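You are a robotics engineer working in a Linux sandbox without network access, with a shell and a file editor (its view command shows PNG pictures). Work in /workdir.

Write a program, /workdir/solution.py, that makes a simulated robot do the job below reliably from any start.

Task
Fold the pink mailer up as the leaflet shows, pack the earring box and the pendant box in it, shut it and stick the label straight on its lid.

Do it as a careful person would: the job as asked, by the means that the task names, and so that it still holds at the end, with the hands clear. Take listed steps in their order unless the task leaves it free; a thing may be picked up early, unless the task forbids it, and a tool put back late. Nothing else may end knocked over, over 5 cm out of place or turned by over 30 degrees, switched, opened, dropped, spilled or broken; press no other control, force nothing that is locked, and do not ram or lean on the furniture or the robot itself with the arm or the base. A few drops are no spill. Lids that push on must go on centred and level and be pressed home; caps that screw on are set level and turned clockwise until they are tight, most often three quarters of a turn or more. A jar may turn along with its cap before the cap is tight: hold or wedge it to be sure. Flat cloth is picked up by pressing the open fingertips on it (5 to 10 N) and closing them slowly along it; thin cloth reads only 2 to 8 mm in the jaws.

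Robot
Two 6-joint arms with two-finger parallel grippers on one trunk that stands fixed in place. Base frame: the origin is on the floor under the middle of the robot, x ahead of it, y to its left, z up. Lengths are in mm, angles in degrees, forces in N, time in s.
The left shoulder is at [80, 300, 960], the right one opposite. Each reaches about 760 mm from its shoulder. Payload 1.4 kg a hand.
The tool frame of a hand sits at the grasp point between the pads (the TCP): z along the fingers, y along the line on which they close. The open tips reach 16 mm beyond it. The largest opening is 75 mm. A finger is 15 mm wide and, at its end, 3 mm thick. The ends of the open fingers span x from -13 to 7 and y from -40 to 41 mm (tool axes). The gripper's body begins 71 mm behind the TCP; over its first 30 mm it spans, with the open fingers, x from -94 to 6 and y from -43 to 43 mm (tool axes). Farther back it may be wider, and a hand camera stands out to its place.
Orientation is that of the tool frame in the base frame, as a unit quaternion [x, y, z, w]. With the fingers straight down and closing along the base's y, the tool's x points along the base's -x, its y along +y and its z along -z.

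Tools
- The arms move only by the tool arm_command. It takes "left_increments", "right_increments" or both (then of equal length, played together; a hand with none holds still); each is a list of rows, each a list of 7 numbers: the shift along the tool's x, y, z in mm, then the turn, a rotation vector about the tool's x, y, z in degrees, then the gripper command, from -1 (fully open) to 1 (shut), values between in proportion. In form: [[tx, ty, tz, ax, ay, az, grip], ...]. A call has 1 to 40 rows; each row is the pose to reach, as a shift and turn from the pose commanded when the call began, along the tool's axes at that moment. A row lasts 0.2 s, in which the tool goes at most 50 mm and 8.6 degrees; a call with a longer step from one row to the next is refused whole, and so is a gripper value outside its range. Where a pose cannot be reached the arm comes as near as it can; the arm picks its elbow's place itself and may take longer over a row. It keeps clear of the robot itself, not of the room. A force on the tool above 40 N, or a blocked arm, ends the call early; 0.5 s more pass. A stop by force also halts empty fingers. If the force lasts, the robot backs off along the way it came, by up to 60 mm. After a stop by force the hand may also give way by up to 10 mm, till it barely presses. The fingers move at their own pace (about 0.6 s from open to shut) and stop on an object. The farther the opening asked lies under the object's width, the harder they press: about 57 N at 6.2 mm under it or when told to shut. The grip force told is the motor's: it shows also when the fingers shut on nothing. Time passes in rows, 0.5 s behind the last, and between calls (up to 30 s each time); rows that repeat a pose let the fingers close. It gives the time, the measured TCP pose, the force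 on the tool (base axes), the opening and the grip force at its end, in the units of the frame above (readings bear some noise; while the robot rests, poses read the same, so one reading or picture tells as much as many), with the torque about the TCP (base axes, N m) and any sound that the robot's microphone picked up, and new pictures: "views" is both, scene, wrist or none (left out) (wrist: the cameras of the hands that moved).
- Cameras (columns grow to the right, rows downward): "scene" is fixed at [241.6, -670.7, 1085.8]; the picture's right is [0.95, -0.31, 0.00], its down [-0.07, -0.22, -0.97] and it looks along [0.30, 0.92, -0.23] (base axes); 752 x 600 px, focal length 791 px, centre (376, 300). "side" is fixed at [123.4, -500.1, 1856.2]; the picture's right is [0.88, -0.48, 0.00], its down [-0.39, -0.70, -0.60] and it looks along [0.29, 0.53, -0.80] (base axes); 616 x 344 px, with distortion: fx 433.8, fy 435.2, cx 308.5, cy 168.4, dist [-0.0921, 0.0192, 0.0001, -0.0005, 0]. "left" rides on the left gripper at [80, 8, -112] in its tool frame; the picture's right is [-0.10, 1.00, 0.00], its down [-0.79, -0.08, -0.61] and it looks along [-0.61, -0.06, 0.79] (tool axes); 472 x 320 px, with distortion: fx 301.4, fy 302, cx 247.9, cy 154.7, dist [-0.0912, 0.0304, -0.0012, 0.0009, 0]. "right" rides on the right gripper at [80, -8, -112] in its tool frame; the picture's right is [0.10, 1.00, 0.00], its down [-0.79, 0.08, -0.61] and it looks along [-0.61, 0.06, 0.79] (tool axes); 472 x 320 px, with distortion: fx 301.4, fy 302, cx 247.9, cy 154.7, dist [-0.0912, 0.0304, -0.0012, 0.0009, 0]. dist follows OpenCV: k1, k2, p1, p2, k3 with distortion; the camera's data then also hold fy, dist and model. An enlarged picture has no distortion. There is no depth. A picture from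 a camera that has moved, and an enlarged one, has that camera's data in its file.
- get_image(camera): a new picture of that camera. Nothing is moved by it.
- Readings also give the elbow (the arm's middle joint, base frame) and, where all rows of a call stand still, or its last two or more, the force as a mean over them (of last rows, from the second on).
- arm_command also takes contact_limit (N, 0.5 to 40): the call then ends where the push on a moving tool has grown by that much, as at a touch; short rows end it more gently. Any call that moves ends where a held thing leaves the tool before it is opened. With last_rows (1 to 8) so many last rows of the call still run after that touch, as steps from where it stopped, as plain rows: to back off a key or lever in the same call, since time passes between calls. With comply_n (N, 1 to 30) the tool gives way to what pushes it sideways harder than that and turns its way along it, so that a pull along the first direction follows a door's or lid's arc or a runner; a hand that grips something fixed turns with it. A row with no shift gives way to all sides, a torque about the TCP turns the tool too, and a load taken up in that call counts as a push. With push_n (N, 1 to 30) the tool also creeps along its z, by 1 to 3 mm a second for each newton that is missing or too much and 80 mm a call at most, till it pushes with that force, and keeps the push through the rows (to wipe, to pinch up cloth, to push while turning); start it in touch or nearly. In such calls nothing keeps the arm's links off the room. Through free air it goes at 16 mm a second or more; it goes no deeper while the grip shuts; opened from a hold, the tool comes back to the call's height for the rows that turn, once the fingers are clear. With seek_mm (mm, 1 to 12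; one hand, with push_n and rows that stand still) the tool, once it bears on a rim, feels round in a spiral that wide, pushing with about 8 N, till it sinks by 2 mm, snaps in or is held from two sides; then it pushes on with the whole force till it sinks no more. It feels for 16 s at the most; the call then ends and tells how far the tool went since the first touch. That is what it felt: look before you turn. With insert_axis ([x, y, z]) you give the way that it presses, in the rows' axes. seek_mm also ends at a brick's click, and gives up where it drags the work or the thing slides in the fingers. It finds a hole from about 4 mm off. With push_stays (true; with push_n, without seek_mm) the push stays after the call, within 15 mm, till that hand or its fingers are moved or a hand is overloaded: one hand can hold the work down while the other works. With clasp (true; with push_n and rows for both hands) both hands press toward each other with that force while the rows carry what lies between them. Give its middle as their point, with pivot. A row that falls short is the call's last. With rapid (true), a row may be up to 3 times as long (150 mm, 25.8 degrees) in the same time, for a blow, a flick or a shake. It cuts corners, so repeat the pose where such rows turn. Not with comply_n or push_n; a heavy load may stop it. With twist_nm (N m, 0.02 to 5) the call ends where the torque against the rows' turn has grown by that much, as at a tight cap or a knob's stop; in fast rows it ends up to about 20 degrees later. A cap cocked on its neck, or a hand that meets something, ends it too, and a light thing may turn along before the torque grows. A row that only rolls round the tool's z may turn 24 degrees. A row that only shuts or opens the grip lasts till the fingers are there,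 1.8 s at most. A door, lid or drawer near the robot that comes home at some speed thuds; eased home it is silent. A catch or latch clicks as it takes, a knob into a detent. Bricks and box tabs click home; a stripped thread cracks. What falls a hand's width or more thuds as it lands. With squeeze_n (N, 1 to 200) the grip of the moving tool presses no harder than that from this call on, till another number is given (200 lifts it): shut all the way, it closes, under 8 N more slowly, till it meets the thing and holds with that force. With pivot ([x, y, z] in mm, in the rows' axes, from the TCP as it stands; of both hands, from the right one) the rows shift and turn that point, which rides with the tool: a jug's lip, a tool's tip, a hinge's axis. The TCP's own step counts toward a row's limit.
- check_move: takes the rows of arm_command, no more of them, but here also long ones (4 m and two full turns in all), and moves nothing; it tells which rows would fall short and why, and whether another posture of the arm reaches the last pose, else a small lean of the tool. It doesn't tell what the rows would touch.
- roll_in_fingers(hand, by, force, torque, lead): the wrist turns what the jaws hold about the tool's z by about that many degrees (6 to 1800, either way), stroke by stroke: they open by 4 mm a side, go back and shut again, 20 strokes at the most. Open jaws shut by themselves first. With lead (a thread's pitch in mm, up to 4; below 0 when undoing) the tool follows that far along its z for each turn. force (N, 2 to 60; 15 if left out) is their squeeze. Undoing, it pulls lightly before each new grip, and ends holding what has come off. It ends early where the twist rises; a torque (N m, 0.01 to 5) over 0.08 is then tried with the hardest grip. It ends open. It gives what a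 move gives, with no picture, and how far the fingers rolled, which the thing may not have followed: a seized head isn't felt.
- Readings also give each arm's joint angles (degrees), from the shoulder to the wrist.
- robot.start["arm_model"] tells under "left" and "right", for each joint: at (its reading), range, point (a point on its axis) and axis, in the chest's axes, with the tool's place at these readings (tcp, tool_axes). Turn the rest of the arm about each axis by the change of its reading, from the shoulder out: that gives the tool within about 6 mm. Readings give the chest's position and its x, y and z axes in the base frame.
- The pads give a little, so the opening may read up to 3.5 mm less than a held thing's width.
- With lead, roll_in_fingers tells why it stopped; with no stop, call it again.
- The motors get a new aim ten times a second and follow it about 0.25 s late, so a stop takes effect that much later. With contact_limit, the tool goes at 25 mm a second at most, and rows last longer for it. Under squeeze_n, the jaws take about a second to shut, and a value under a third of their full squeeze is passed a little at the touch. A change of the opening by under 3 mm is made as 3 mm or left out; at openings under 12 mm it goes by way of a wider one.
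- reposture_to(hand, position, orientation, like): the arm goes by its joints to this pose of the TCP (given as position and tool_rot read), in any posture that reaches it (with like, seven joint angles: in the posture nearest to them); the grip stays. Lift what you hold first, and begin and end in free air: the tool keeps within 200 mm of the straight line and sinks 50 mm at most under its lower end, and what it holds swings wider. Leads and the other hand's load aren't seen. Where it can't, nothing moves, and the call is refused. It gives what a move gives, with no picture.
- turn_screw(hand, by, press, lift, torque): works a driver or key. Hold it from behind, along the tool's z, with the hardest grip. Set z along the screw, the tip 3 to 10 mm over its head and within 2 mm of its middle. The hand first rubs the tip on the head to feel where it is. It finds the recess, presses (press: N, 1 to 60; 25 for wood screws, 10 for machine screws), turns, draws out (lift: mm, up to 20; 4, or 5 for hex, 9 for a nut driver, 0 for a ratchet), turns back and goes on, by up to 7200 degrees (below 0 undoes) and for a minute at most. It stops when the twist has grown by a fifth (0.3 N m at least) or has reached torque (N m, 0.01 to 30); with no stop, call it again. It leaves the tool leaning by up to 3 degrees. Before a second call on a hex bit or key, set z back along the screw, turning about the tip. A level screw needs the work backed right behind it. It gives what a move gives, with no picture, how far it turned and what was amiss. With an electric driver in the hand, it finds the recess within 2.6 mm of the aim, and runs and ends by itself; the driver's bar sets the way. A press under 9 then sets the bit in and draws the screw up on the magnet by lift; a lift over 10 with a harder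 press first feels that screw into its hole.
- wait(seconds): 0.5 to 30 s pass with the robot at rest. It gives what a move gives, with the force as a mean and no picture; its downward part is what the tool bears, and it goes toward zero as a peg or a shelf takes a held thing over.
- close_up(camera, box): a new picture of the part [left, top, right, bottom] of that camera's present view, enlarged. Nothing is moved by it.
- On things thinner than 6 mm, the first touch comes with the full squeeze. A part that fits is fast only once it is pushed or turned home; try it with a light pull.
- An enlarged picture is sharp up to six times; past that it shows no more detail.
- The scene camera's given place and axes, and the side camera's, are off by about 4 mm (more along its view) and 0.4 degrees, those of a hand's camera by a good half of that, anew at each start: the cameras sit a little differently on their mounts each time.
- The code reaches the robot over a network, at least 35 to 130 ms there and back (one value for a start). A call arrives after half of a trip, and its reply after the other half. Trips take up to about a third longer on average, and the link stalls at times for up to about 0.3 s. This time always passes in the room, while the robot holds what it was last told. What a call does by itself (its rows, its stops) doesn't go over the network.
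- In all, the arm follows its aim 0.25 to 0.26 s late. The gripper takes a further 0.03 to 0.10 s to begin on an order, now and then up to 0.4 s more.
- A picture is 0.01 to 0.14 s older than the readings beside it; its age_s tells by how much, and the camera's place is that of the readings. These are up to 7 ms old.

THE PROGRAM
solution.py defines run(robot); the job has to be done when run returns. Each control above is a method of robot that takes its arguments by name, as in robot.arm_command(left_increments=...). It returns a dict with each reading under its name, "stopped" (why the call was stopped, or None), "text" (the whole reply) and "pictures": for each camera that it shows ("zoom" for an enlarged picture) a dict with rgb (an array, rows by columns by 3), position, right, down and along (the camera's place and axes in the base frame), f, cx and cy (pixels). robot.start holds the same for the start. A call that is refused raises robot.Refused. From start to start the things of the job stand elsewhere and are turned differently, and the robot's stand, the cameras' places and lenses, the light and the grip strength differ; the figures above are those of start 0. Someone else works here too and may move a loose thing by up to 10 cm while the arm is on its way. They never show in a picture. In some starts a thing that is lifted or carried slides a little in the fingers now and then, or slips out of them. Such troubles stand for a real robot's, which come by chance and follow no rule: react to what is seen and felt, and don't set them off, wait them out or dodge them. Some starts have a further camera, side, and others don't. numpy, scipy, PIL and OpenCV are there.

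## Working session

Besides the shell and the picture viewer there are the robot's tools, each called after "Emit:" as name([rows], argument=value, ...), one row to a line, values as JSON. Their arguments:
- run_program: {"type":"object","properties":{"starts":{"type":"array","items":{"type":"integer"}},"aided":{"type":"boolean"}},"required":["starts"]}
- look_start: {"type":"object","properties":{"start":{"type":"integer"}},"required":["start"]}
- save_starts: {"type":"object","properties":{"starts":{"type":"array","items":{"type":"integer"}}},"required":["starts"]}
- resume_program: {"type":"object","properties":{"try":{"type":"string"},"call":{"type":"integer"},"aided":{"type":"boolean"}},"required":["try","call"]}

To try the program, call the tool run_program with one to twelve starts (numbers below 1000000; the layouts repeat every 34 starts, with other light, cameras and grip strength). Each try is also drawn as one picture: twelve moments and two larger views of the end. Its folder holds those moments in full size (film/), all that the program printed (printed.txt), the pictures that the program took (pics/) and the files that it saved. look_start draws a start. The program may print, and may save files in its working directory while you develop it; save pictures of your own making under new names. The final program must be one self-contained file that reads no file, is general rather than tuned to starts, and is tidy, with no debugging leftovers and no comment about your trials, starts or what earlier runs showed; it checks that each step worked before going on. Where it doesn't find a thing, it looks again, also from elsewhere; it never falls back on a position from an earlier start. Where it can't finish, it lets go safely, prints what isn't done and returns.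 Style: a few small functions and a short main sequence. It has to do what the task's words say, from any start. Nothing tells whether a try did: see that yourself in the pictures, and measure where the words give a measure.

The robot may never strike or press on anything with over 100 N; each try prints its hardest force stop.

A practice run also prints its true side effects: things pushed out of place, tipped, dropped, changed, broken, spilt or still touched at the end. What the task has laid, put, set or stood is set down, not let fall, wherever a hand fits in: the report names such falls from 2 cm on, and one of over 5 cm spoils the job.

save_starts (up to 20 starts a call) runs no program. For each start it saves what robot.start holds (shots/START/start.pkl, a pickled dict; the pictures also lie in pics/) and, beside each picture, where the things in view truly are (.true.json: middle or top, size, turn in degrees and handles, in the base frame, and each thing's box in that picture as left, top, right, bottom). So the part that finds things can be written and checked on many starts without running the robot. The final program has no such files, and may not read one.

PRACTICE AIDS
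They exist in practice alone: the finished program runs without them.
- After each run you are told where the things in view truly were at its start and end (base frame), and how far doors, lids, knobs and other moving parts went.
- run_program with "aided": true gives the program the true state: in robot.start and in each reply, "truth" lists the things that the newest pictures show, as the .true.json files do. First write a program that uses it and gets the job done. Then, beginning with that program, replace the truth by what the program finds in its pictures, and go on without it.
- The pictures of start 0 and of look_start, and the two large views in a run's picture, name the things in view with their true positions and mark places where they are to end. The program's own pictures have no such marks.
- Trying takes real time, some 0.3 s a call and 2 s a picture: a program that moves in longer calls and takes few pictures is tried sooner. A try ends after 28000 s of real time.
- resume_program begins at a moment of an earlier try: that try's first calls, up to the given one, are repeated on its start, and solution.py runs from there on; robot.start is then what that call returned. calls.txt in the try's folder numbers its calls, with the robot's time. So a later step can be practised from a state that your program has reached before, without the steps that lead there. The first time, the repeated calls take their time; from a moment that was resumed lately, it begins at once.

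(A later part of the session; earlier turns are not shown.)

```bash
cd /workdir && cat src/b_see.py
```

```text
def mirrored(half):
    return half + [(-u, v) for u, v in reversed(half)]


def cut_blank():
    """The panels by name: the panel each hangs on, the direction and distance of its crease, and its corners when flat."""
    panels = {'floor': (None, Y, 0, mirrored([(80.8, -51), (80.8, 51)])),
              'front': ('floor', -Y, 51, mirrored([(78.4, -108.3), (78.4, -51)])),
              'back': ('floor', Y, 51, mirrored([(78.4, 51), (78.4, 109.4)])),
              'lid': ('back', Y, 109.4, mirrored([(72.5, 109.4), (72.5, 209)])),
              'tuck': ('lid', Y, 209, mirrored([(68.8, 209), (68.8, 246), (62, 258), (50, 263)]))}
    ear = [(78.4, 51), (121, 51), (125.5, 57), (125.5, 92), (100, 107), (78.4, 108)]
    for side in (1, -1):
        for name, parent, corners in (
                ('wall', 'floor', [(80.8, -51.8), (138.8, -51.8), (138.8, 51.8), (80.8, 51.8)]),
                ('rim', ('wall', side), [(138.8, -49), (143.6, -49), (143.6, 49), (138.8, 49)]),
                ('lining', ('rim', side), [(143.6, -48.8), (200.3, -46), (200.3, 46), (143.6, 48.8)]),
                ('front ear', 'front', [(u, -v) for u, v in ear]),
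                ('back ear', 'back', ear),
                ('wing', 'lid', [(72.5, 110), (90, 115.8), (108, 133.3), (122.6, 154.3), (122.6, 187.5), (72.5, 205)])):
            panels[name, side] = parent, side * X, corners[0][0], [(side * u, v) for u, v in corners]
    return panels


PANELS = cut_blank()


def folded(angles):
    """The panels' corners in the mailer's frame, with its creases at these angles. A wall's rim and lining turn as far as the wall."""
    frames, faces = {None: pose(0.75 * Z)}, []
    angles = {**angles, **{(name, side): angles.get(('wall', side), 0) for name in ('rim', 'lining') for side in (1, -1)}}
    for name, (parent, out, distance, corners) in PANELS.items():
        frames[name] = frames[parent] @ pose(distance * out, turn(np.cross(out, Z), angles.get(name, 0))) @ pose(-distance * out)
        faces.append(apply(frames[name], np.c_[(corners + corners[-1:] * 4)[:8], np.zeros(8)]))
    return np.array(faces)


def cuboid(width, length, height):
    square = np.array([(1, -1, 0), (1, 1, 0), (-1, 1, 0), (-1, -1, 0)]) * (width / 2, length / 2, 0)
    sides = [[a, b, b + height * Z, a + height * Z] for a, b in zip(square, np.roll(square, 1, 0))]
    return np.array([square + height * Z] + sides * (height > 0))


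def rim_points(faces, count):
    return np.linspace(faces, np.roll(faces, 1, 1), count, endpoint=False).reshape(-1, 3)


def outside(polygons, points):
    """How far points lie outside the nearest of some convex polygons."""
    corners = polygons[..., 0] + 1j * polygons[..., 1]
    edges = np.roll(corners, 1, 1) - corners
    offsets = ((points[..., 0] + 1j * points[..., 1])[..., None, None] - corners) * np.exp(-1j * np.angle(edges))
    beyond = offsets.imag * np.copysign(abs(edges), (corners.conj() * edges).imag.sum(1, keepdims=True)) < 0
    return (abs(offsets - offsets.real.clip(0, abs(edges))).min(-1) * np.where(beyond.any(-1), 1, -1)).min(-1)


def signed_distance(mask):
    return np.where(mask, 0.5 - ndimage.distance_transform_edt(mask), ndimage.distance_transform_edt(~mask) - 0.5)


def sample(image, pixels):
    return ndimage.map_coordinates(image, np.moveaxis(pixels, -1, 0)[::-1], order=1, mode='nearest', output=float)


def painted(shape, polygons):
    image = np.zeros(shape, np.uint8)
    for polygon in polygons:
        cv2.fillConvexPoly(image, cv2.convexHull(np.int32(np.clip(polygon, -9000, 9000) * 16)), 1, shift=4)
    return image > 0


BLANK_MAP = ndimage.gaussian_filter(signed_distance(painted((1600, 1600), [2 * f[:, :2] + 800 for f in folded({})])), 1) / 2


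def off_blank(frame, points):
    """How far points lie outside the flat blank."""
    return sample(BLANK_MAP, 2 * apply(inverse(frame), points)[..., :2] + 800)


def grown(mask, pixels):
    return cv2.dilate(np.uint8(mask), cv2.getStructuringElement(cv2.MORPH_ELLIPSE, (2 * pixels + 1,) * 2)) > 0


def patches(mask):
    return [contour[:, 0] for contour in cv2.findContours(np.uint8(mask), cv2.RETR_EXTERNAL, cv2.CHAIN_APPROX_NONE)[0]]


def filled(mask):
    """The mask without holes, and without the notches that print leaves in a convex patch."""
    return ndimage.binary_fill_holes(mask) | painted(mask.shape, [
        patch for patch in patches(mask) if cv2.contourArea(patch) > 0.85 * cv2.contourArea(cv2.convexHull(patch))])


def border(mask, least):
    """The pixels round the patches of a mask that have at least this area, moved out to its very edge."""
    pixels = np.vstack([np.zeros((0, 2), int)] + [patch for patch in patches(mask) if cv2.contourArea(patch) > least])
    pixels = pixels[((pixels > 1) & (pixels < np.subtract(mask.shape[::-1], 2))).all(1)]
    inward = np.stack([cv2.Sobel(np.float32(mask), -1, *axis, ksize=5)[pixels[:, 1], pixels[:, 0]] for axis in ((1, 0), (0, 1))], -1)
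    return pixels - 0.15 * unit(inward + 1e-6)


def thinned(points, most):
    return points[np.linspace(0, len(points) - 1, min(most, len(points)), dtype=int)]


@dataclass(eq=False)
class Camera:
    """A camera: the arm that it rides on, how far it is off its given place, how it shows the table and where the gripper."""
    name: str
    arm: Arm = None
    error: np.ndarray = field(default_factory=lambda: np.zeros(6))
    grey: np.ndarray = None
    gripper: np.ndarray = None


class View:
    """One picture and the geometry of its camera."""

    def __init__(self, camera, picture):
        self.camera = camera
        self.rgb = cv2.GaussianBlur(np.float32(picture['rgb']), (0, 0), 0.8)
        self.shape = self.rgb.shape[:2]
        self.lens = np.array([[picture['f'], 0, picture['cx']], [0, picture.get('fy', picture['f']), picture['cy']], [0, 0, 1]])
        self.distortion = np.array(picture.get('dist', np.zeros(5)), float)
        self.given = pose(picture['position'], Rotation.from_matrix(np.transpose([picture[k] for k in ('right', 'down', 'along')])).as_matrix())
        if arm := camera.arm:
            self.links, self.given = arm.links, inverse(arm.forward(arm.joints)) @ arm.base @ self.given
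        self.locate()

    def locate(self):
        self.place = self.given @ nudge(self.camera.error)
        if arm := self.camera.arm:
            self.place = arm.forward(self.links + arm.offsets) @ self.place

    def pixels(self, points):
        x, y, z = np.moveaxis(apply(inverse(self.place), points), -1, 0)
        x, y = x / np.maximum(z, 5), y / np.maximum(z, 5)
        k1, k2, p1, p2, _ = self.distortion
        r = np.minimum(x * x + y * y, 1.5)
        stretch = 1 + k1 * r + k2 * r * r + 2 * p1 * np.clip(y, -1, 1) + 2 * p2 * np.clip(x, -1, 1)
        return np.stack([x * stretch + p2 * r, y * stretch + p1 * r], -1) * self.lens.diagonal()[:2] + self.lens[:2, 2]

    def rays(self, pixels):
        return np.c_[cv2.undistortPoints(pixels[:, None].astype(float), self.lens, self.distortion)[:, 0], np.ones(len(pixels))]

    def ground(self, rays, height):
        rays = rays @ self.place[:3, :3].T
        return self.place[:3, 3] + rays * ((TABLE + height - self.place[2, 3]) / np.minimum(rays[:, 2:], -0.01))

    def at(self, image, points):
        """What an image of this view holds at a grid of points; 0 outside the picture."""
        return cv2.remap(np.float32(image), np.float32(self.pixels(points)), None, cv2.INTER_LINEAR)

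    @property
    def tones(self):
        return np.moveaxis(self.rgb / self.camera.grey, -1, 0)

    @cached_property
    def pink(self):
        r, g, b = self.tones
        return (r - g > 0.05 + 0.1 * g) & (b > 0.88 * g) & (b - g < 0.55 * (r - g))

    @cached_property
    def purple(self):
        r, g, b = self.tones
        return (b - g > 0.05 + 0.2 * g) & (r > g) & (b > r)

    @cached_property
    def dark(self):
        return (self.tones.max(0) < 0.55) & ~self.pink & ~self.purple

    @cached_property
    def lightness(self):
        """How light each pixel is against its wider surroundings."""
        light = self.rgb.min(-1)
        return light / cv2.medianBlur(np.uint8(np.where(self.dark, np.median(light[~self.dark]), light)), 151).clip(1)

    @cached_property
    def white(self):
        return self.lightness > 1.15

    @cached_property
    def black(self):
        black = self.dark & (self.lightness < 0.5) & ~self.camera.gripper
        return black & ndimage.binary_opening(ndimage.binary_fill_holes(black), iterations=2)

    @cached_property
    def plain(self):
        smooth = cv2.GaussianBlur(np.log(self.rgb + 10), (0, 0), 1)
        return (cv2.morphologyEx(smooth, cv2.MORPH_GRADIENT, np.ones((5, 5))).max(-1) < 0.12) & ~self.dark


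CELL = 5
GRID = np.stack(np.meshgrid(np.arange(0, 950, CELL), np.arange(-650, 650, CELL), TABLE, indexing='ij'), -1)[:, :, 0]


def learn_camera(camera, views):
    views = [view for view in views if view.camera is camera]
    colours = np.vstack([view.at(view.rgb, GRID[80:125, 60:210]).reshape(-1, 3) for view in views])
    colours = colours[np.ptp(colours, axis=1) < 0.17 * colours.max(1)]
    camera.grey = np.median(colours[colours[:, 1] > 0.65 * np.percentile(colours[:, 1], 85)], axis=0)
    camera.gripper = grown(np.mean([view.dark for view in views], axis=0) > 0.75, 5) & bool(camera.arm)


def share(views, colour, height=0):
    """For each cell at this height over the table, the share of the hands' views in which it has a colour."""
    points, views = GRID + height * Z, [view for view in views if view.camera.arm]
    weights = [view.at(~view.camera.gripper, points) * (unit(view.place[:3, 3] - points)[..., 2] - 0.25).clip(0) for view in views]
    return sum(weight * view.at(getattr(view, colour), points) for view, weight in zip(views, weights)) / (sum(weights) + 0.02)


class Sighting:
    """The outline of a thing's colour in one view: of the patches near its first face, and within reach of where its faces are thought to be."""

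    def __init__(self, view, colour, faces, reach):
        self.view = view
        self.scale = np.linalg.norm(faces[0, 0] - view.place[:3, 3]) / view.lens[0, 0]
        mask = ndimage.binary_fill_holes(view.pink) if colour == 'pink' else filled(getattr(view, colour))
        hidden = view.camera.gripper | (view.purple & ~mask)
        if colour == 'pink':
            hidden |= ndimage.binary_opening(view.dark, iterations=2)
        hidden[[0, -1]] = hidden[:, [0, -1]] = True
        self.distances = signed_distance(mask | grown(hidden, 3)).clip(0)
        seed = mask & (signed_distance(painted(view.shape, view.pixels(faces[:1]))) * self.scale < reach)
        pixels = border(ndimage.binary_propagation(seed, mask=mask), 400 / self.scale ** 2)
        near = outside(view.pixels(faces), pixels) * self.scale < reach
        self.pixels = thinned(pixels[near & (sample(grown(hidden, 5), pixels) == 0)], 200)

    def misses(self, faces):
        return self.scale * np.r_[outside(self.view.pixels(faces), self.pixels), sample(self.distances, self.view.pixels(rim_points(faces, 3)))]


@dataclass(eq=False)
class Thing:
    """A box of a size or, with no size, the mailer with its creases at angles."""
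    name: str
    colour: str
    size: tuple = None
    height: float = 0
    frame: np.ndarray = None
    angles: dict = field(default_factory=dict)
    seen: dict = field(default_factory=dict)

    def shape(self, angles=()):
        return cuboid(*self.size) if self.size else folded({**self.angles, **dict(angles)})

    @property
    def faces(self):
        return apply(self.frame, self.shape())

    def spot(self, views):
        """Finds the thing roughly, as a patch of its colour and outline anywhere on the table."""
        shape = self.shape()
        reach = int(abs(shape).max() / CELL) + 10
        points = CELL * (np.indices((2 * reach + 1,) * 2).transpose(1, 2, 0) - reach)
        off = outside(shape[:1] if self.size else shape, points)
        flower = (np.linalg.norm(points, axis=-1) < 9) & (self.colour == 'black')
        pattern = np.float32((2.0 * (off < 1) - (off < 18) - 4 * flower) / (off < 1).sum())
        evidence, yaws = np.float32(share(views, self.colour, self.height + shape[0, 0, 2])), range(0, 360, 6)
        scores = np.array([cv2.filter2D(evidence, -1, ndimage.rotate(pattern, yaw, reshape=False, order=1)) for yaw in yaws])
        k, i, j = np.unravel_index(scores.argmax(), scores.shape)
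        note(f'spot {self.name} {scores.max():.2f}')
        if scores.max() < 0.25:
            raise Mishap(f'the {self.name} is not in sight')
        self.frame = lying(*GRID[i, j, :2], yaws[k], self.height)

    def search(self, views):
        """Finds the thing roughly within a hand's width of where it was."""
        sightings, shape = [Sighting(view, self.colour, self.faces, 130) for view in views], self.shape()
        shifts = range(-110, 111, 20)
        self.frame = min((self.frame @ nudge((x, y, 0, 0, 0, yaw)) for x, y, yaw in product(shifts, shifts, range(-30, 31, 15))),
                         key=lambda frame: sum(abs(s.misses(apply(frame, shape))).clip(0, 30).sum() for s in sightings))

    def fit(self, views, folds=()):
        """Fits place and creases to the outlines, if it can. The creases in folds may have gone to those angles."""
        folds = dict(folds)
        creases = list({**self.angles, **folds})
        spread = np.array([10, 10, 5] + [25 if crease in folds else 5 for crease in creases])

        def faces(x):
            return apply(lying(*x[:3], self.height), self.shape(zip(creases, x[3:])))

        def misses(x):
            now = faces(x)
            return [sighting.misses(now) for sighting in sightings]

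        def refine(guess):
            change = 0.0 * spread
            for scale in (6, 1.5):
                result = least_squares(lambda d: np.r_[softened(np.concatenate(misses(guess + d * spread)), scale), 2 * d],
                                       change, max_nfev=15, ftol=1e-4)
                change = result.x
            return result.cost + abs(guess - after).max() / 3, list(guess + change * spread)
        before, after = (np.r_[place_of(self.frame), [{**self.angles, **new}.get(crease, 0) for crease in creases]] for new in ({}, folds))
        guesses = np.linspace(after, before, 3 if folds else 1)
        sightings = [Sighting(view, self.colour, np.vstack([faces(guess) for guess in guesses]), 10 if self.size else 25) for view in views]
        x = min(map(refine, guesses))[1]
        found = sum(len(sighting.pixels) for sighting in sightings) > 100 + 3 * np.sum(abs(np.concatenate(misses(x))) > 4.5)
        note(f'fit {self.name[:4]} {sum(len(sighting.pixels) for sighting in sightings)} {np.sum(abs(np.concatenate(misses(x))) > 4.5)}')
        if found:
            self.frame, self.seen = lying(*x[:3], self.height), dict(zip(creases, x[3:]))
            self.angles.update({crease: angle if angle and self.seen[crease] / angle > 0.75 else self.seen[crease] for crease, angle in folds.items()})
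        return found

    def follow(self, views, folds=()):
        if self.fit(views, folds):
            return True
        self.search(views)
        return self.fit(views, folds)


def calibrate(views, blank):
    """Fits the joints' offsets, the cameras' errors and the blank's place to the blank's outline in all views.

    Gives that place and the share of the outline that it explains."""
    edges, blank_spot = {}, pose(blank[:3, 3])
    for view in views:
        pixels = border(view.pink, 1500)
        pixels = pixels[sample(grown(~grown(~view.dark & ~view.purple, 2), 7), pixels) == 0]
        if len(pixels) > 50:
            edges[view] = view.rays(thinned(pixels, 130))
    cameras = list(dict.fromkeys(view.camera for view in views))
    arms = [camera.arm for camera in cameras if camera.arm]
    spread = np.array([(0.7, 0.7, 0.7, 4, 2, 4), (14, 7, 4, 0.3, 1, 0)] * len(arms)
                      + [np.multiply((3, 3, 6, 0.4, 0.4, 0.4), 0.55 if camera.arm else 1) for camera in cameras])

    def misses(x):
        rows = iter(x[3:].reshape(-1, 6) * spread)
        for arm in arms:
            arm.offsets, arm.base = next(rows), blank_spot @ nudge(next(rows)) @ inverse(blank_spot)
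        for camera in cameras:
            camera.error = next(rows)
        for view in views:
            view.locate()
        return off_blank(lying(*x[:3]), np.vstack([view.ground(rays, 1.2) for view, rays in edges.items()]))
    x = np.r_[place_of(blank), np.zeros(spread.size)]
    first = abs(misses(x)) < 60
    for scale in (12, 4, 1):
        near = abs(misses(x)) < 4 * scale
        x = least_squares(lambda x: np.r_[softened(misses(x)[near], scale), 2.5 * scale ** 0.5 * x[3:]], x, max_nfev=25, ftol=1e-5).x
    note(f'calibrated {np.mean(abs(misses(x)[first]) < 2.5):.2f}')
    return lying(*x[:3]), np.mean(abs(misses(x)[first]) < 2.5)


def softened(misses, scale):
    """Misses whose squares grow ever more slowly beyond scale."""
    return np.sign(misses) * scale * np.sqrt(np.log1p((misses / scale) ** 2))
```

```bash
cd /workdir && cat src/e_job.py
```

```text
WIDE_VIEWS = [((380, 270, 250), (75, 0, 0)), ((330, 400, 260), (80, 8, 0)), ((130, 400, 260), (100, 10, 0)), ((150, 270, 200), (100, -8, 0))]
NEAR_VIEWS = [((100, -100, 110), (130, 5, 70)), ((140, -140, 130), (120, 45, 85)), ((60, -260, 180), (145, 35, 80)),
              ((130, -120, 160), (75, -5, -25)), ((150, -50, 120), (170, 5, 20)), ((300, -170, 120), (190, 45, 70)),
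              ((290, -10, 110), (170, 30, -15)), ((190, -50, 110), (110, 45, -70)), ((150, 40, 110), (140, 45, -75)),
              ((130, 30, 170), (135, 15, -85)), ((150, -130, 110), (100, 20, 0))]
ROOM_FRAME = lying(0, 0, -90)
SIDES = [(1,), (-1,)]
UNMOVED = np.eye(4)[None]
TRIES = 8


@dataclass(eq=False)
class Step:
    """An action on the mailer, the variants of its arguments, what has to be fetched for it and how else than by its creases it is checked."""
    name: str
    action: callable
    variants: list
    fetch: callable = None
    check: callable = None
    in_place: bool = False
    needs: callable = any
    begun: bool = False


class Job:
    def __init__(self, robot):
        self.body = Body(robot)
        self.cameras = [Camera(arm.name, arm) for arm in self.body.arms] + [Camera('scene')]
        self.mailer = Thing('pink mailer', 'pink')
        self.boxes = [Thing('earring box', 'black', (50, 50, 18)), Thing('pendant box', 'purple', (48, 75, 18))]
        self.label = Thing('label', 'white', (60, 80, 0), 62)
        self.folds = {}
        self.room = self.stand = self.grasp = None

    def pictures(self, cameras):
        return [View(camera, self.body.robot.get_image(camera=camera.name)['pictures'][camera.name]) for camera in cameras]

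    def tour(self, frame=ROOM_FRAME, stops=WIDE_VIEWS):
        views = []
        for point, angles in stops:
            self.body.together(frame, point, pointing(*angles))
            views += self.pictures(self.cameras[:2] if views else self.cameras)
        return views

    def survey(self):
        """Finds the things and the free table, and measures the arms' errors against the flat blank."""
        views = self.tour()
        for camera in self.cameras:
            learn_camera(camera, views)
        self.mailer.spot(views)
        views += self.tour(lying(*np.clip(apply(self.mailer.frame, 50 * Y)[:2], (410, -50), (480, 50)), -90), NEAR_VIEWS)
        self.mailer.frame, explained = calibrate(views, self.mailer.frame)
        for arm in self.body.arms:
            arm.start_afresh(0)
        if explained < 0.75:
            raise Mishap('the views of the mailer do not agree')
        for thing in self.boxes + [self.label]:
            thing.spot(views)
            camera = self.cameras[thing is self.label]
            if not thing.fit([view for view in views if view.camera is camera]):
                self.park()
                self.look_at(thing, camera.arm)
        self.room, self.stand = Room(views, self.mailer, self.boxes, self.label), self.label.frame

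    def park(self):
        for arm in self.body.arms:
            self.body.park(arm, self.mailer.frame)

    def look_round(self):
        views = self.tour()
        self.park()
        return views

    def look(self):
        """Parks the hands and finds the mailer anew, with the creases that were last worked on."""
        self.park()
        if not (self.mailer.follow(self.pictures(self.cameras), self.folds) or self.mailer.follow(self.look_round(), self.folds)):
            raise Mishap('the mailer is not clear to see')
        self.folds = {}
        compare(self)

    def stand_aside(self, arm):
        self.body.hop(arm, way(own(ROOM_FRAME, arm), (430, 300, 200), pointing(90, 15)))

    def view_from(self, arm, waypoint):
        self.body.hop(arm, waypoint)
        return self.pictures([camera for camera in self.cameras if camera.arm is arm])

    def view_of(self, thing, arm, aside=-70):
        """A hand's picture of a thing from above, with the fingers beside it."""
        x, y = thing.frame[:2, 3] - arm.points[0, :2]
        reach = np.clip(np.hypot(x, y) - 45, 230, 480)
        height = 80 + thing.height + 0.7 * max(0, np.hypot(x, y) - 515)
        frame = lying(*arm.points[0, :2], np.degrees(np.arctan2(y, x)))
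        return self.view_from(arm, way(frame, (reach, aside * arm.side, height), pointing(0, (reach - 230) / 11)))

    def look_at(self, thing, arm):
        """Finds a thing anew with a hand's camera. If it is gone, it is first sought from all round."""
        for attempt, aside in enumerate((-70, -70, 70)):
            if attempt:
                thing.spot(self.look_round())
            if thing.follow(self.view_of(thing, arm, aside)):
                return
        raise Mishap(f'the {thing.name} is not clear to see')

    def easiest(self, action, variants):
        """The least strain of an action at a fixed place, and the first variant of its arguments that has about that."""
        strains = np.array([self.room.strain(Rehearsal(self.body, action, *variant), UNMOVED)[0] for variant in variants])
        return strains.min(), variants[np.argmax(strains < strains.min() + 0.14)]

    def has(self, folds):
        return all(self.mailer.angles.get(crease, 0) >= angle for crease, angle in folds.items() if angle > 0)

    def open_variants(self, step):
        """The variants of a step that are still to do, each with its rehearsal."""
        rehearsals = [(variant, Rehearsal(self.body, step.action, ORIGIN, *variant)) for variant in step.variants]
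        done = [not step.check and self.has(rehearsal.result) for _, rehearsal in rehearsals]
        return [] if step.needs(done) else [pair for pair, is_done in zip(rehearsals, done) if not is_done]

    def strain(self, steps, places):
        moves = motions(places)
        return self.room.crowding(self.mailer, moves) + sum(
            np.min([self.room.strain(rehearsal, moves) for _, rehearsal in self.open_variants(step)] or [0], 0) for step in steps)

    def make_room(self, steps):
        """Slides the mailer, if the first steps are awkward where it lies, to where as many as possible are easy."""
        due = steps[:1] + list(takewhile(lambda step: step.in_place, steps[1:]))
        for _ in range(5):
            here = self.strain(due, [place_of(self.mailer.frame)])[0]
            if here < 0.25:
                return
            routes = Routes(self.body, self.room, self.mailer)
            strains = self.strain(due, routes.places[routes.goals]) if len(routes.goals) else np.array([here])
            note(f'room here {here:.2f} best {strains.min():.2f} of {len(strains)}')
            if strains.min() > here - 0.15:
                return
            goals = routes.goals[strains < strains.min() + 0.05]
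            for step in steps[len(due):]:
                easy = self.strain([step], routes.places[goals]) < 0.1
                if not easy.any():
                    break
                goals = goals[easy]
            self.slide(*routes.first_leg(goals[routes.costs[goals].argmin()]))

    def slide(self, handle, places):
        (arm, other), moves = self.body.pair(handle[0]), motions(places)
        note(f'slide {arm.name} {places[0].round()} {places[-1].round()}')
        self.stand_aside(other)
        pinch(self.body, arm, handle[1].carried(moves[0]))
        for part in np.array_split(moves, len(moves) // 4 + 1):
            self.body.go(arm, *(handle[1].backed(1.5).carried(move, opening=0, speed=10) for move in part))
            self.mailer.frame = part[-1] @ ORIGIN
            self.body.feel(arm, *CARD_WIDTHS)
        let_go(self.body, arm)
        self.body.park(arm, self.mailer.frame)
        self.look()

    def do(self, steps):
        """Does the first of the steps, unless it is done already, and checks it. A fold that breaks off counts as half done at most."""
        step = steps[0]
        if self.is_done(step):
            return
        if handles(self.mailer) and not step.in_place:
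            self.make_room(steps)
        variants = [(self.mailer.frame, *variant) for variant, _ in self.open_variants(step)]
        strain, arguments = self.easiest(step.action, variants)
        note(f'{step.name} {strain:.2f} {[a for a in arguments if np.ndim(a) == 0]}')
        if strain > 1.5:
            raise Mishap('there is no room for it')
        if step.fetch:
            step.fetch(arguments[-1])
        folds = Rehearsal(self.body, step.action, *arguments).result or {}
        step.begun, step.variants = True, step.variants[1:] + step.variants[:1]
        self.folds = {crease: angle / 2 for crease, angle in folds.items()}
        step.action(self.body, *arguments)
        self.folds = folds
        if not step.in_place:
            self.look()
        if not self.is_done(step):
            raise Mishap('the pictures do not show it done')

    def is_done(self, step):
        return step.begun and step.check() if step.check else not self.open_variants(step)

    def best_grasp(self, box, axes=((PACKING, 0),)):
        self.room.furnish([other for other in self.boxes if other is not box])
        turns = range(0, 360, 90 if box.size[0] == box.size[1] else 180)
        return self.easiest(pick_box, [(box.frame @ pose(R=turn(Z, yaw + skew)), R) for R, skew in axes for yaw in turns])

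    def pick(self, *grasp):
        self.grasp = grasp
        pick_box(self.body, *grasp)

    def put_aside(self, box):
        """Sets a box down where it is clear of the blank and can be taken for packing, unless it lies so already."""
        def unfitness(places):
            moves = motions(places)
            clear = np.min([off_blank(blank, moves[:, :3, 3]) for blank in blanks], 0) - max(box.size) / 2
            return self.room.strain(Rehearsal(self.body, pick_box, ORIGIN, PACKING), moves) + self.room.crowding(box, moves) + shortfall(clear, 90)
        middle, work = pose(50 * Y), lying(max(400, self.room.edge + 130), 20, -90)
        blanks = [between(self.mailer.frame @ middle, work @ middle, t) @ inverse(middle) for t in np.linspace(0, 1, 5)]
        here = unfitness([place_of(self.best_grasp(box)[1][0])])[0]
        if here < 0.3:
            return
        self.look_at(box, self.body.left)
        _, (source, held) = self.best_grasp(box, [(ahead(pitch, lean), skew) for lean, skew, pitch in sorted(
            product((0, 10, -10), (0, 14, -14, 26, -26), (20, 35, 48)), key=lambda v: abs(v[0]) + abs(v[1]) ** 2 / 24 + v[2] / 9)])
        places = np.array(list(product(range(int(self.room.edge) + 55, 640, 20), range(140, 520, 20), range(-150, -20, 20))))
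        costs = unfitness(places) + self.room.strain(Rehearsal(self.body, pick_box, ORIGIN, held), motions(places))
        costs += np.linalg.norm(places[:, :2] - source[:2, 3], axis=1) / 2000 + abs(places[:, 2] - place_of(source)[2]) / 3000
        note(f'aside {box.name} here {here:.2f} best {costs.min():.2f} {places[costs.argmin()]}')
        if costs.min() < here:
            self.pick(source, held)
            box.frame = lying(*places[costs.argmin()])
            set_box_down(self.body, box.frame, held)

    def fetch_box(self, box, _):
        self.look_at(box, self.body.left)
        if self.best_grasp(box)[0] > 0.8:
            self.put_aside(box)
            self.look_at(box, self.body.left)
        self.pick(*self.best_grasp(box)[1])

    def is_packed(self, box):
        """Black hardly stands out in the mailer's shade, so there any dark patch counts for it."""
        views = self.view_from(self.body.left, way(self.mailer.frame, (0, -35, 100), ahead(25)))
        inside = outside(self.mailer.faces[:1], GRID) < -5
        area = share(views, 'dark' if box.colour == 'black' else box.colour, box.size[2])[inside].sum() * CELL ** 2
        packed = area > 0.36 * box.size[0] * box.size[1]
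        note(f'inside {area / box.size[0] / box.size[1]:.2f}')
        self.body.park(self.body.left, self.mailer.frame)
        if packed:
            self.boxes.remove(box)
        self.room.furnish(self.boxes)
        return packed

    def is_shut(self):
        return self.mailer.seen['back'] + self.mailer.seen['lid'] > 170 and self.mailer.seen['tuck'] > 60

    def is_labelled(self):
        place = self.mailer.frame @ LABEL_PLACE
        label = replace(self.label, frame=place, height=LABEL_PLACE[2, 3])
        found = label.fit(self.view_of(label, self.body.right))
        self.body.park(self.body.right, self.mailer.frame)
        note(f'label seen {found} {place_of(inverse(place) @ label.frame).round(1)}')
        compare(self)
        return found and np.less(apart(place, label.frame), (25, 10)).all()

    def peeling(self, grip):
        self.label.frame = self.label.frame @ pose(R=turn(Z, 180 * (self.label.frame[0, 1] < 0)))
        return self.easiest(peel_label, [(self.label.frame, grip, pitch) for pitch in (60, 66, 52, 45, 36)])

    def fetch_label(self, grip):
        self.look_at(self.label, self.body.right)
        if apart(self.stand, self.label.frame)[0] > 130:
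            raise Mishap('the label is neither in its place nor on its stand')
        peel_label(self.body, *self.peeling(grip)[1])
        if self.label.fit(self.pictures(self.cameras[1:2])):
            raise Mishap('the label is still on its stand')

    def label_grips(self):
        grips = [pointing(90 + heading, 90, roll) for heading in (0, -15, 15, -30, 30) for roll in (-90, 90)]
        strains = np.array([self.peeling(grip)[0] for grip in grips])
        return [(grip,) for grip, strain in zip(grips, strains) if strain < strains.min() + 0.15]

    def back_off(self):
        """Puts a box that is in hand back where it was, lets go of any card and takes each hand away unless the other bars it."""
        if self.grasp and self.body.left.at.opening == 0 and BOX_WIDTHS[0] <= self.body.left.width <= BOX_WIDTHS[1]:
            with suppress(Mishap):
                self.stand_aside(self.body.right)
            self.body.hop(self.body.left, on_box(self.grasp[0], 85, self.grasp[1], 0), 100)
            set_box_down(self.body, *self.grasp)
        for arm in self.body.arms:
            with suppress(Mishap):
                let_go(self.body, arm, 30 * (arm.at.point[2] < TABLE + 130), 30, np.clip(arm.width + 12, 30, 75))
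                self.stand_aside(arm)

    def insist(self, name, action, *arguments):
        for attempt in range(TRIES):
            try:
                if attempt and action != self.survey:
                    self.back_off()
                    self.look()
                return action(*arguments)
            except Mishap as mishap:
                print(f'{name}: {mishap}')
        raise Mishap(name)


def first_step():
    return Step('crease a back ear', crease_back_ear, [
        (side, pitch, across, facing, heading, *hold) for hold, pitch, heading, facing, across, side
        in product(((36, 42), (104, 49)), (22, 32, 42), (25, -20, 70, -65, 110, -110, -140), (1, -1), (1, -1), (1, -1))])


def plan_steps(job):
    flat_side = -1 if job.has({('back ear', 1): 90}) else 1
    return [Step('stand the front wall up', crease_front_wall, [(flat_side, pitch) for pitch in (15, 23)]),
            *[Step('fold a front ear in', fold_front_ear, [side]) for side in SIDES],
            Step('crease the other back ear', crease_other_back_ear, [(flat_side,)]),
            Step('stand the back wall up and roll a side wall', raise_back_wall, SIDES[::-1]),
            Step('roll the other side wall', roll_other_wall, list(product((1, -1), (40, 28, 16))), needs=all),
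            *[Step(f'pack the {box.name}', put_box_in, [side], partial(job.fetch_box, box), partial(job.is_packed, box))
              for box, side in zip(job.boxes, SIDES[::-1])],
            *[Step('fold a lid wing', fold_wing, [side]) for side in SIDES],
            Step('fold the tuck flap', bend_tuck, SIDES[::-1]),
            Step('shut the lid', shut_lid, SIDES, check=job.is_shut),
            Step('stick the label on', stick_label, job.label_grips(), job.fetch_label, job.is_labelled, in_place=True)]


def clear_table(job):
    for box in sorted(job.boxes, key=lambda box: job.best_grasp(box)[0]):
        job.insist(f'put the {box.name} aside', job.put_aside, box)
    job.room.furnish(job.boxes)
    job.look()
    job.insist('crease a back ear', job.do, [first_step()])


def run(robot):
    job = Job(robot)
    try:
        job.insist('find the mailer, the boxes and the label', job.survey)
        clear_table(job)
        steps = plan_steps(job)
        for k, step in enumerate(steps):
            job.insist(step.name, job.do, steps[k:])
        print('The mailer is folded, packed, shut and labelled.')
    except (Mishap, robot.Refused) as mishap:
        print(f'Not done: {mishap}, nor the steps after that.')
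        with suppress(Mishap, robot.Refused):
            job.back_off()
```

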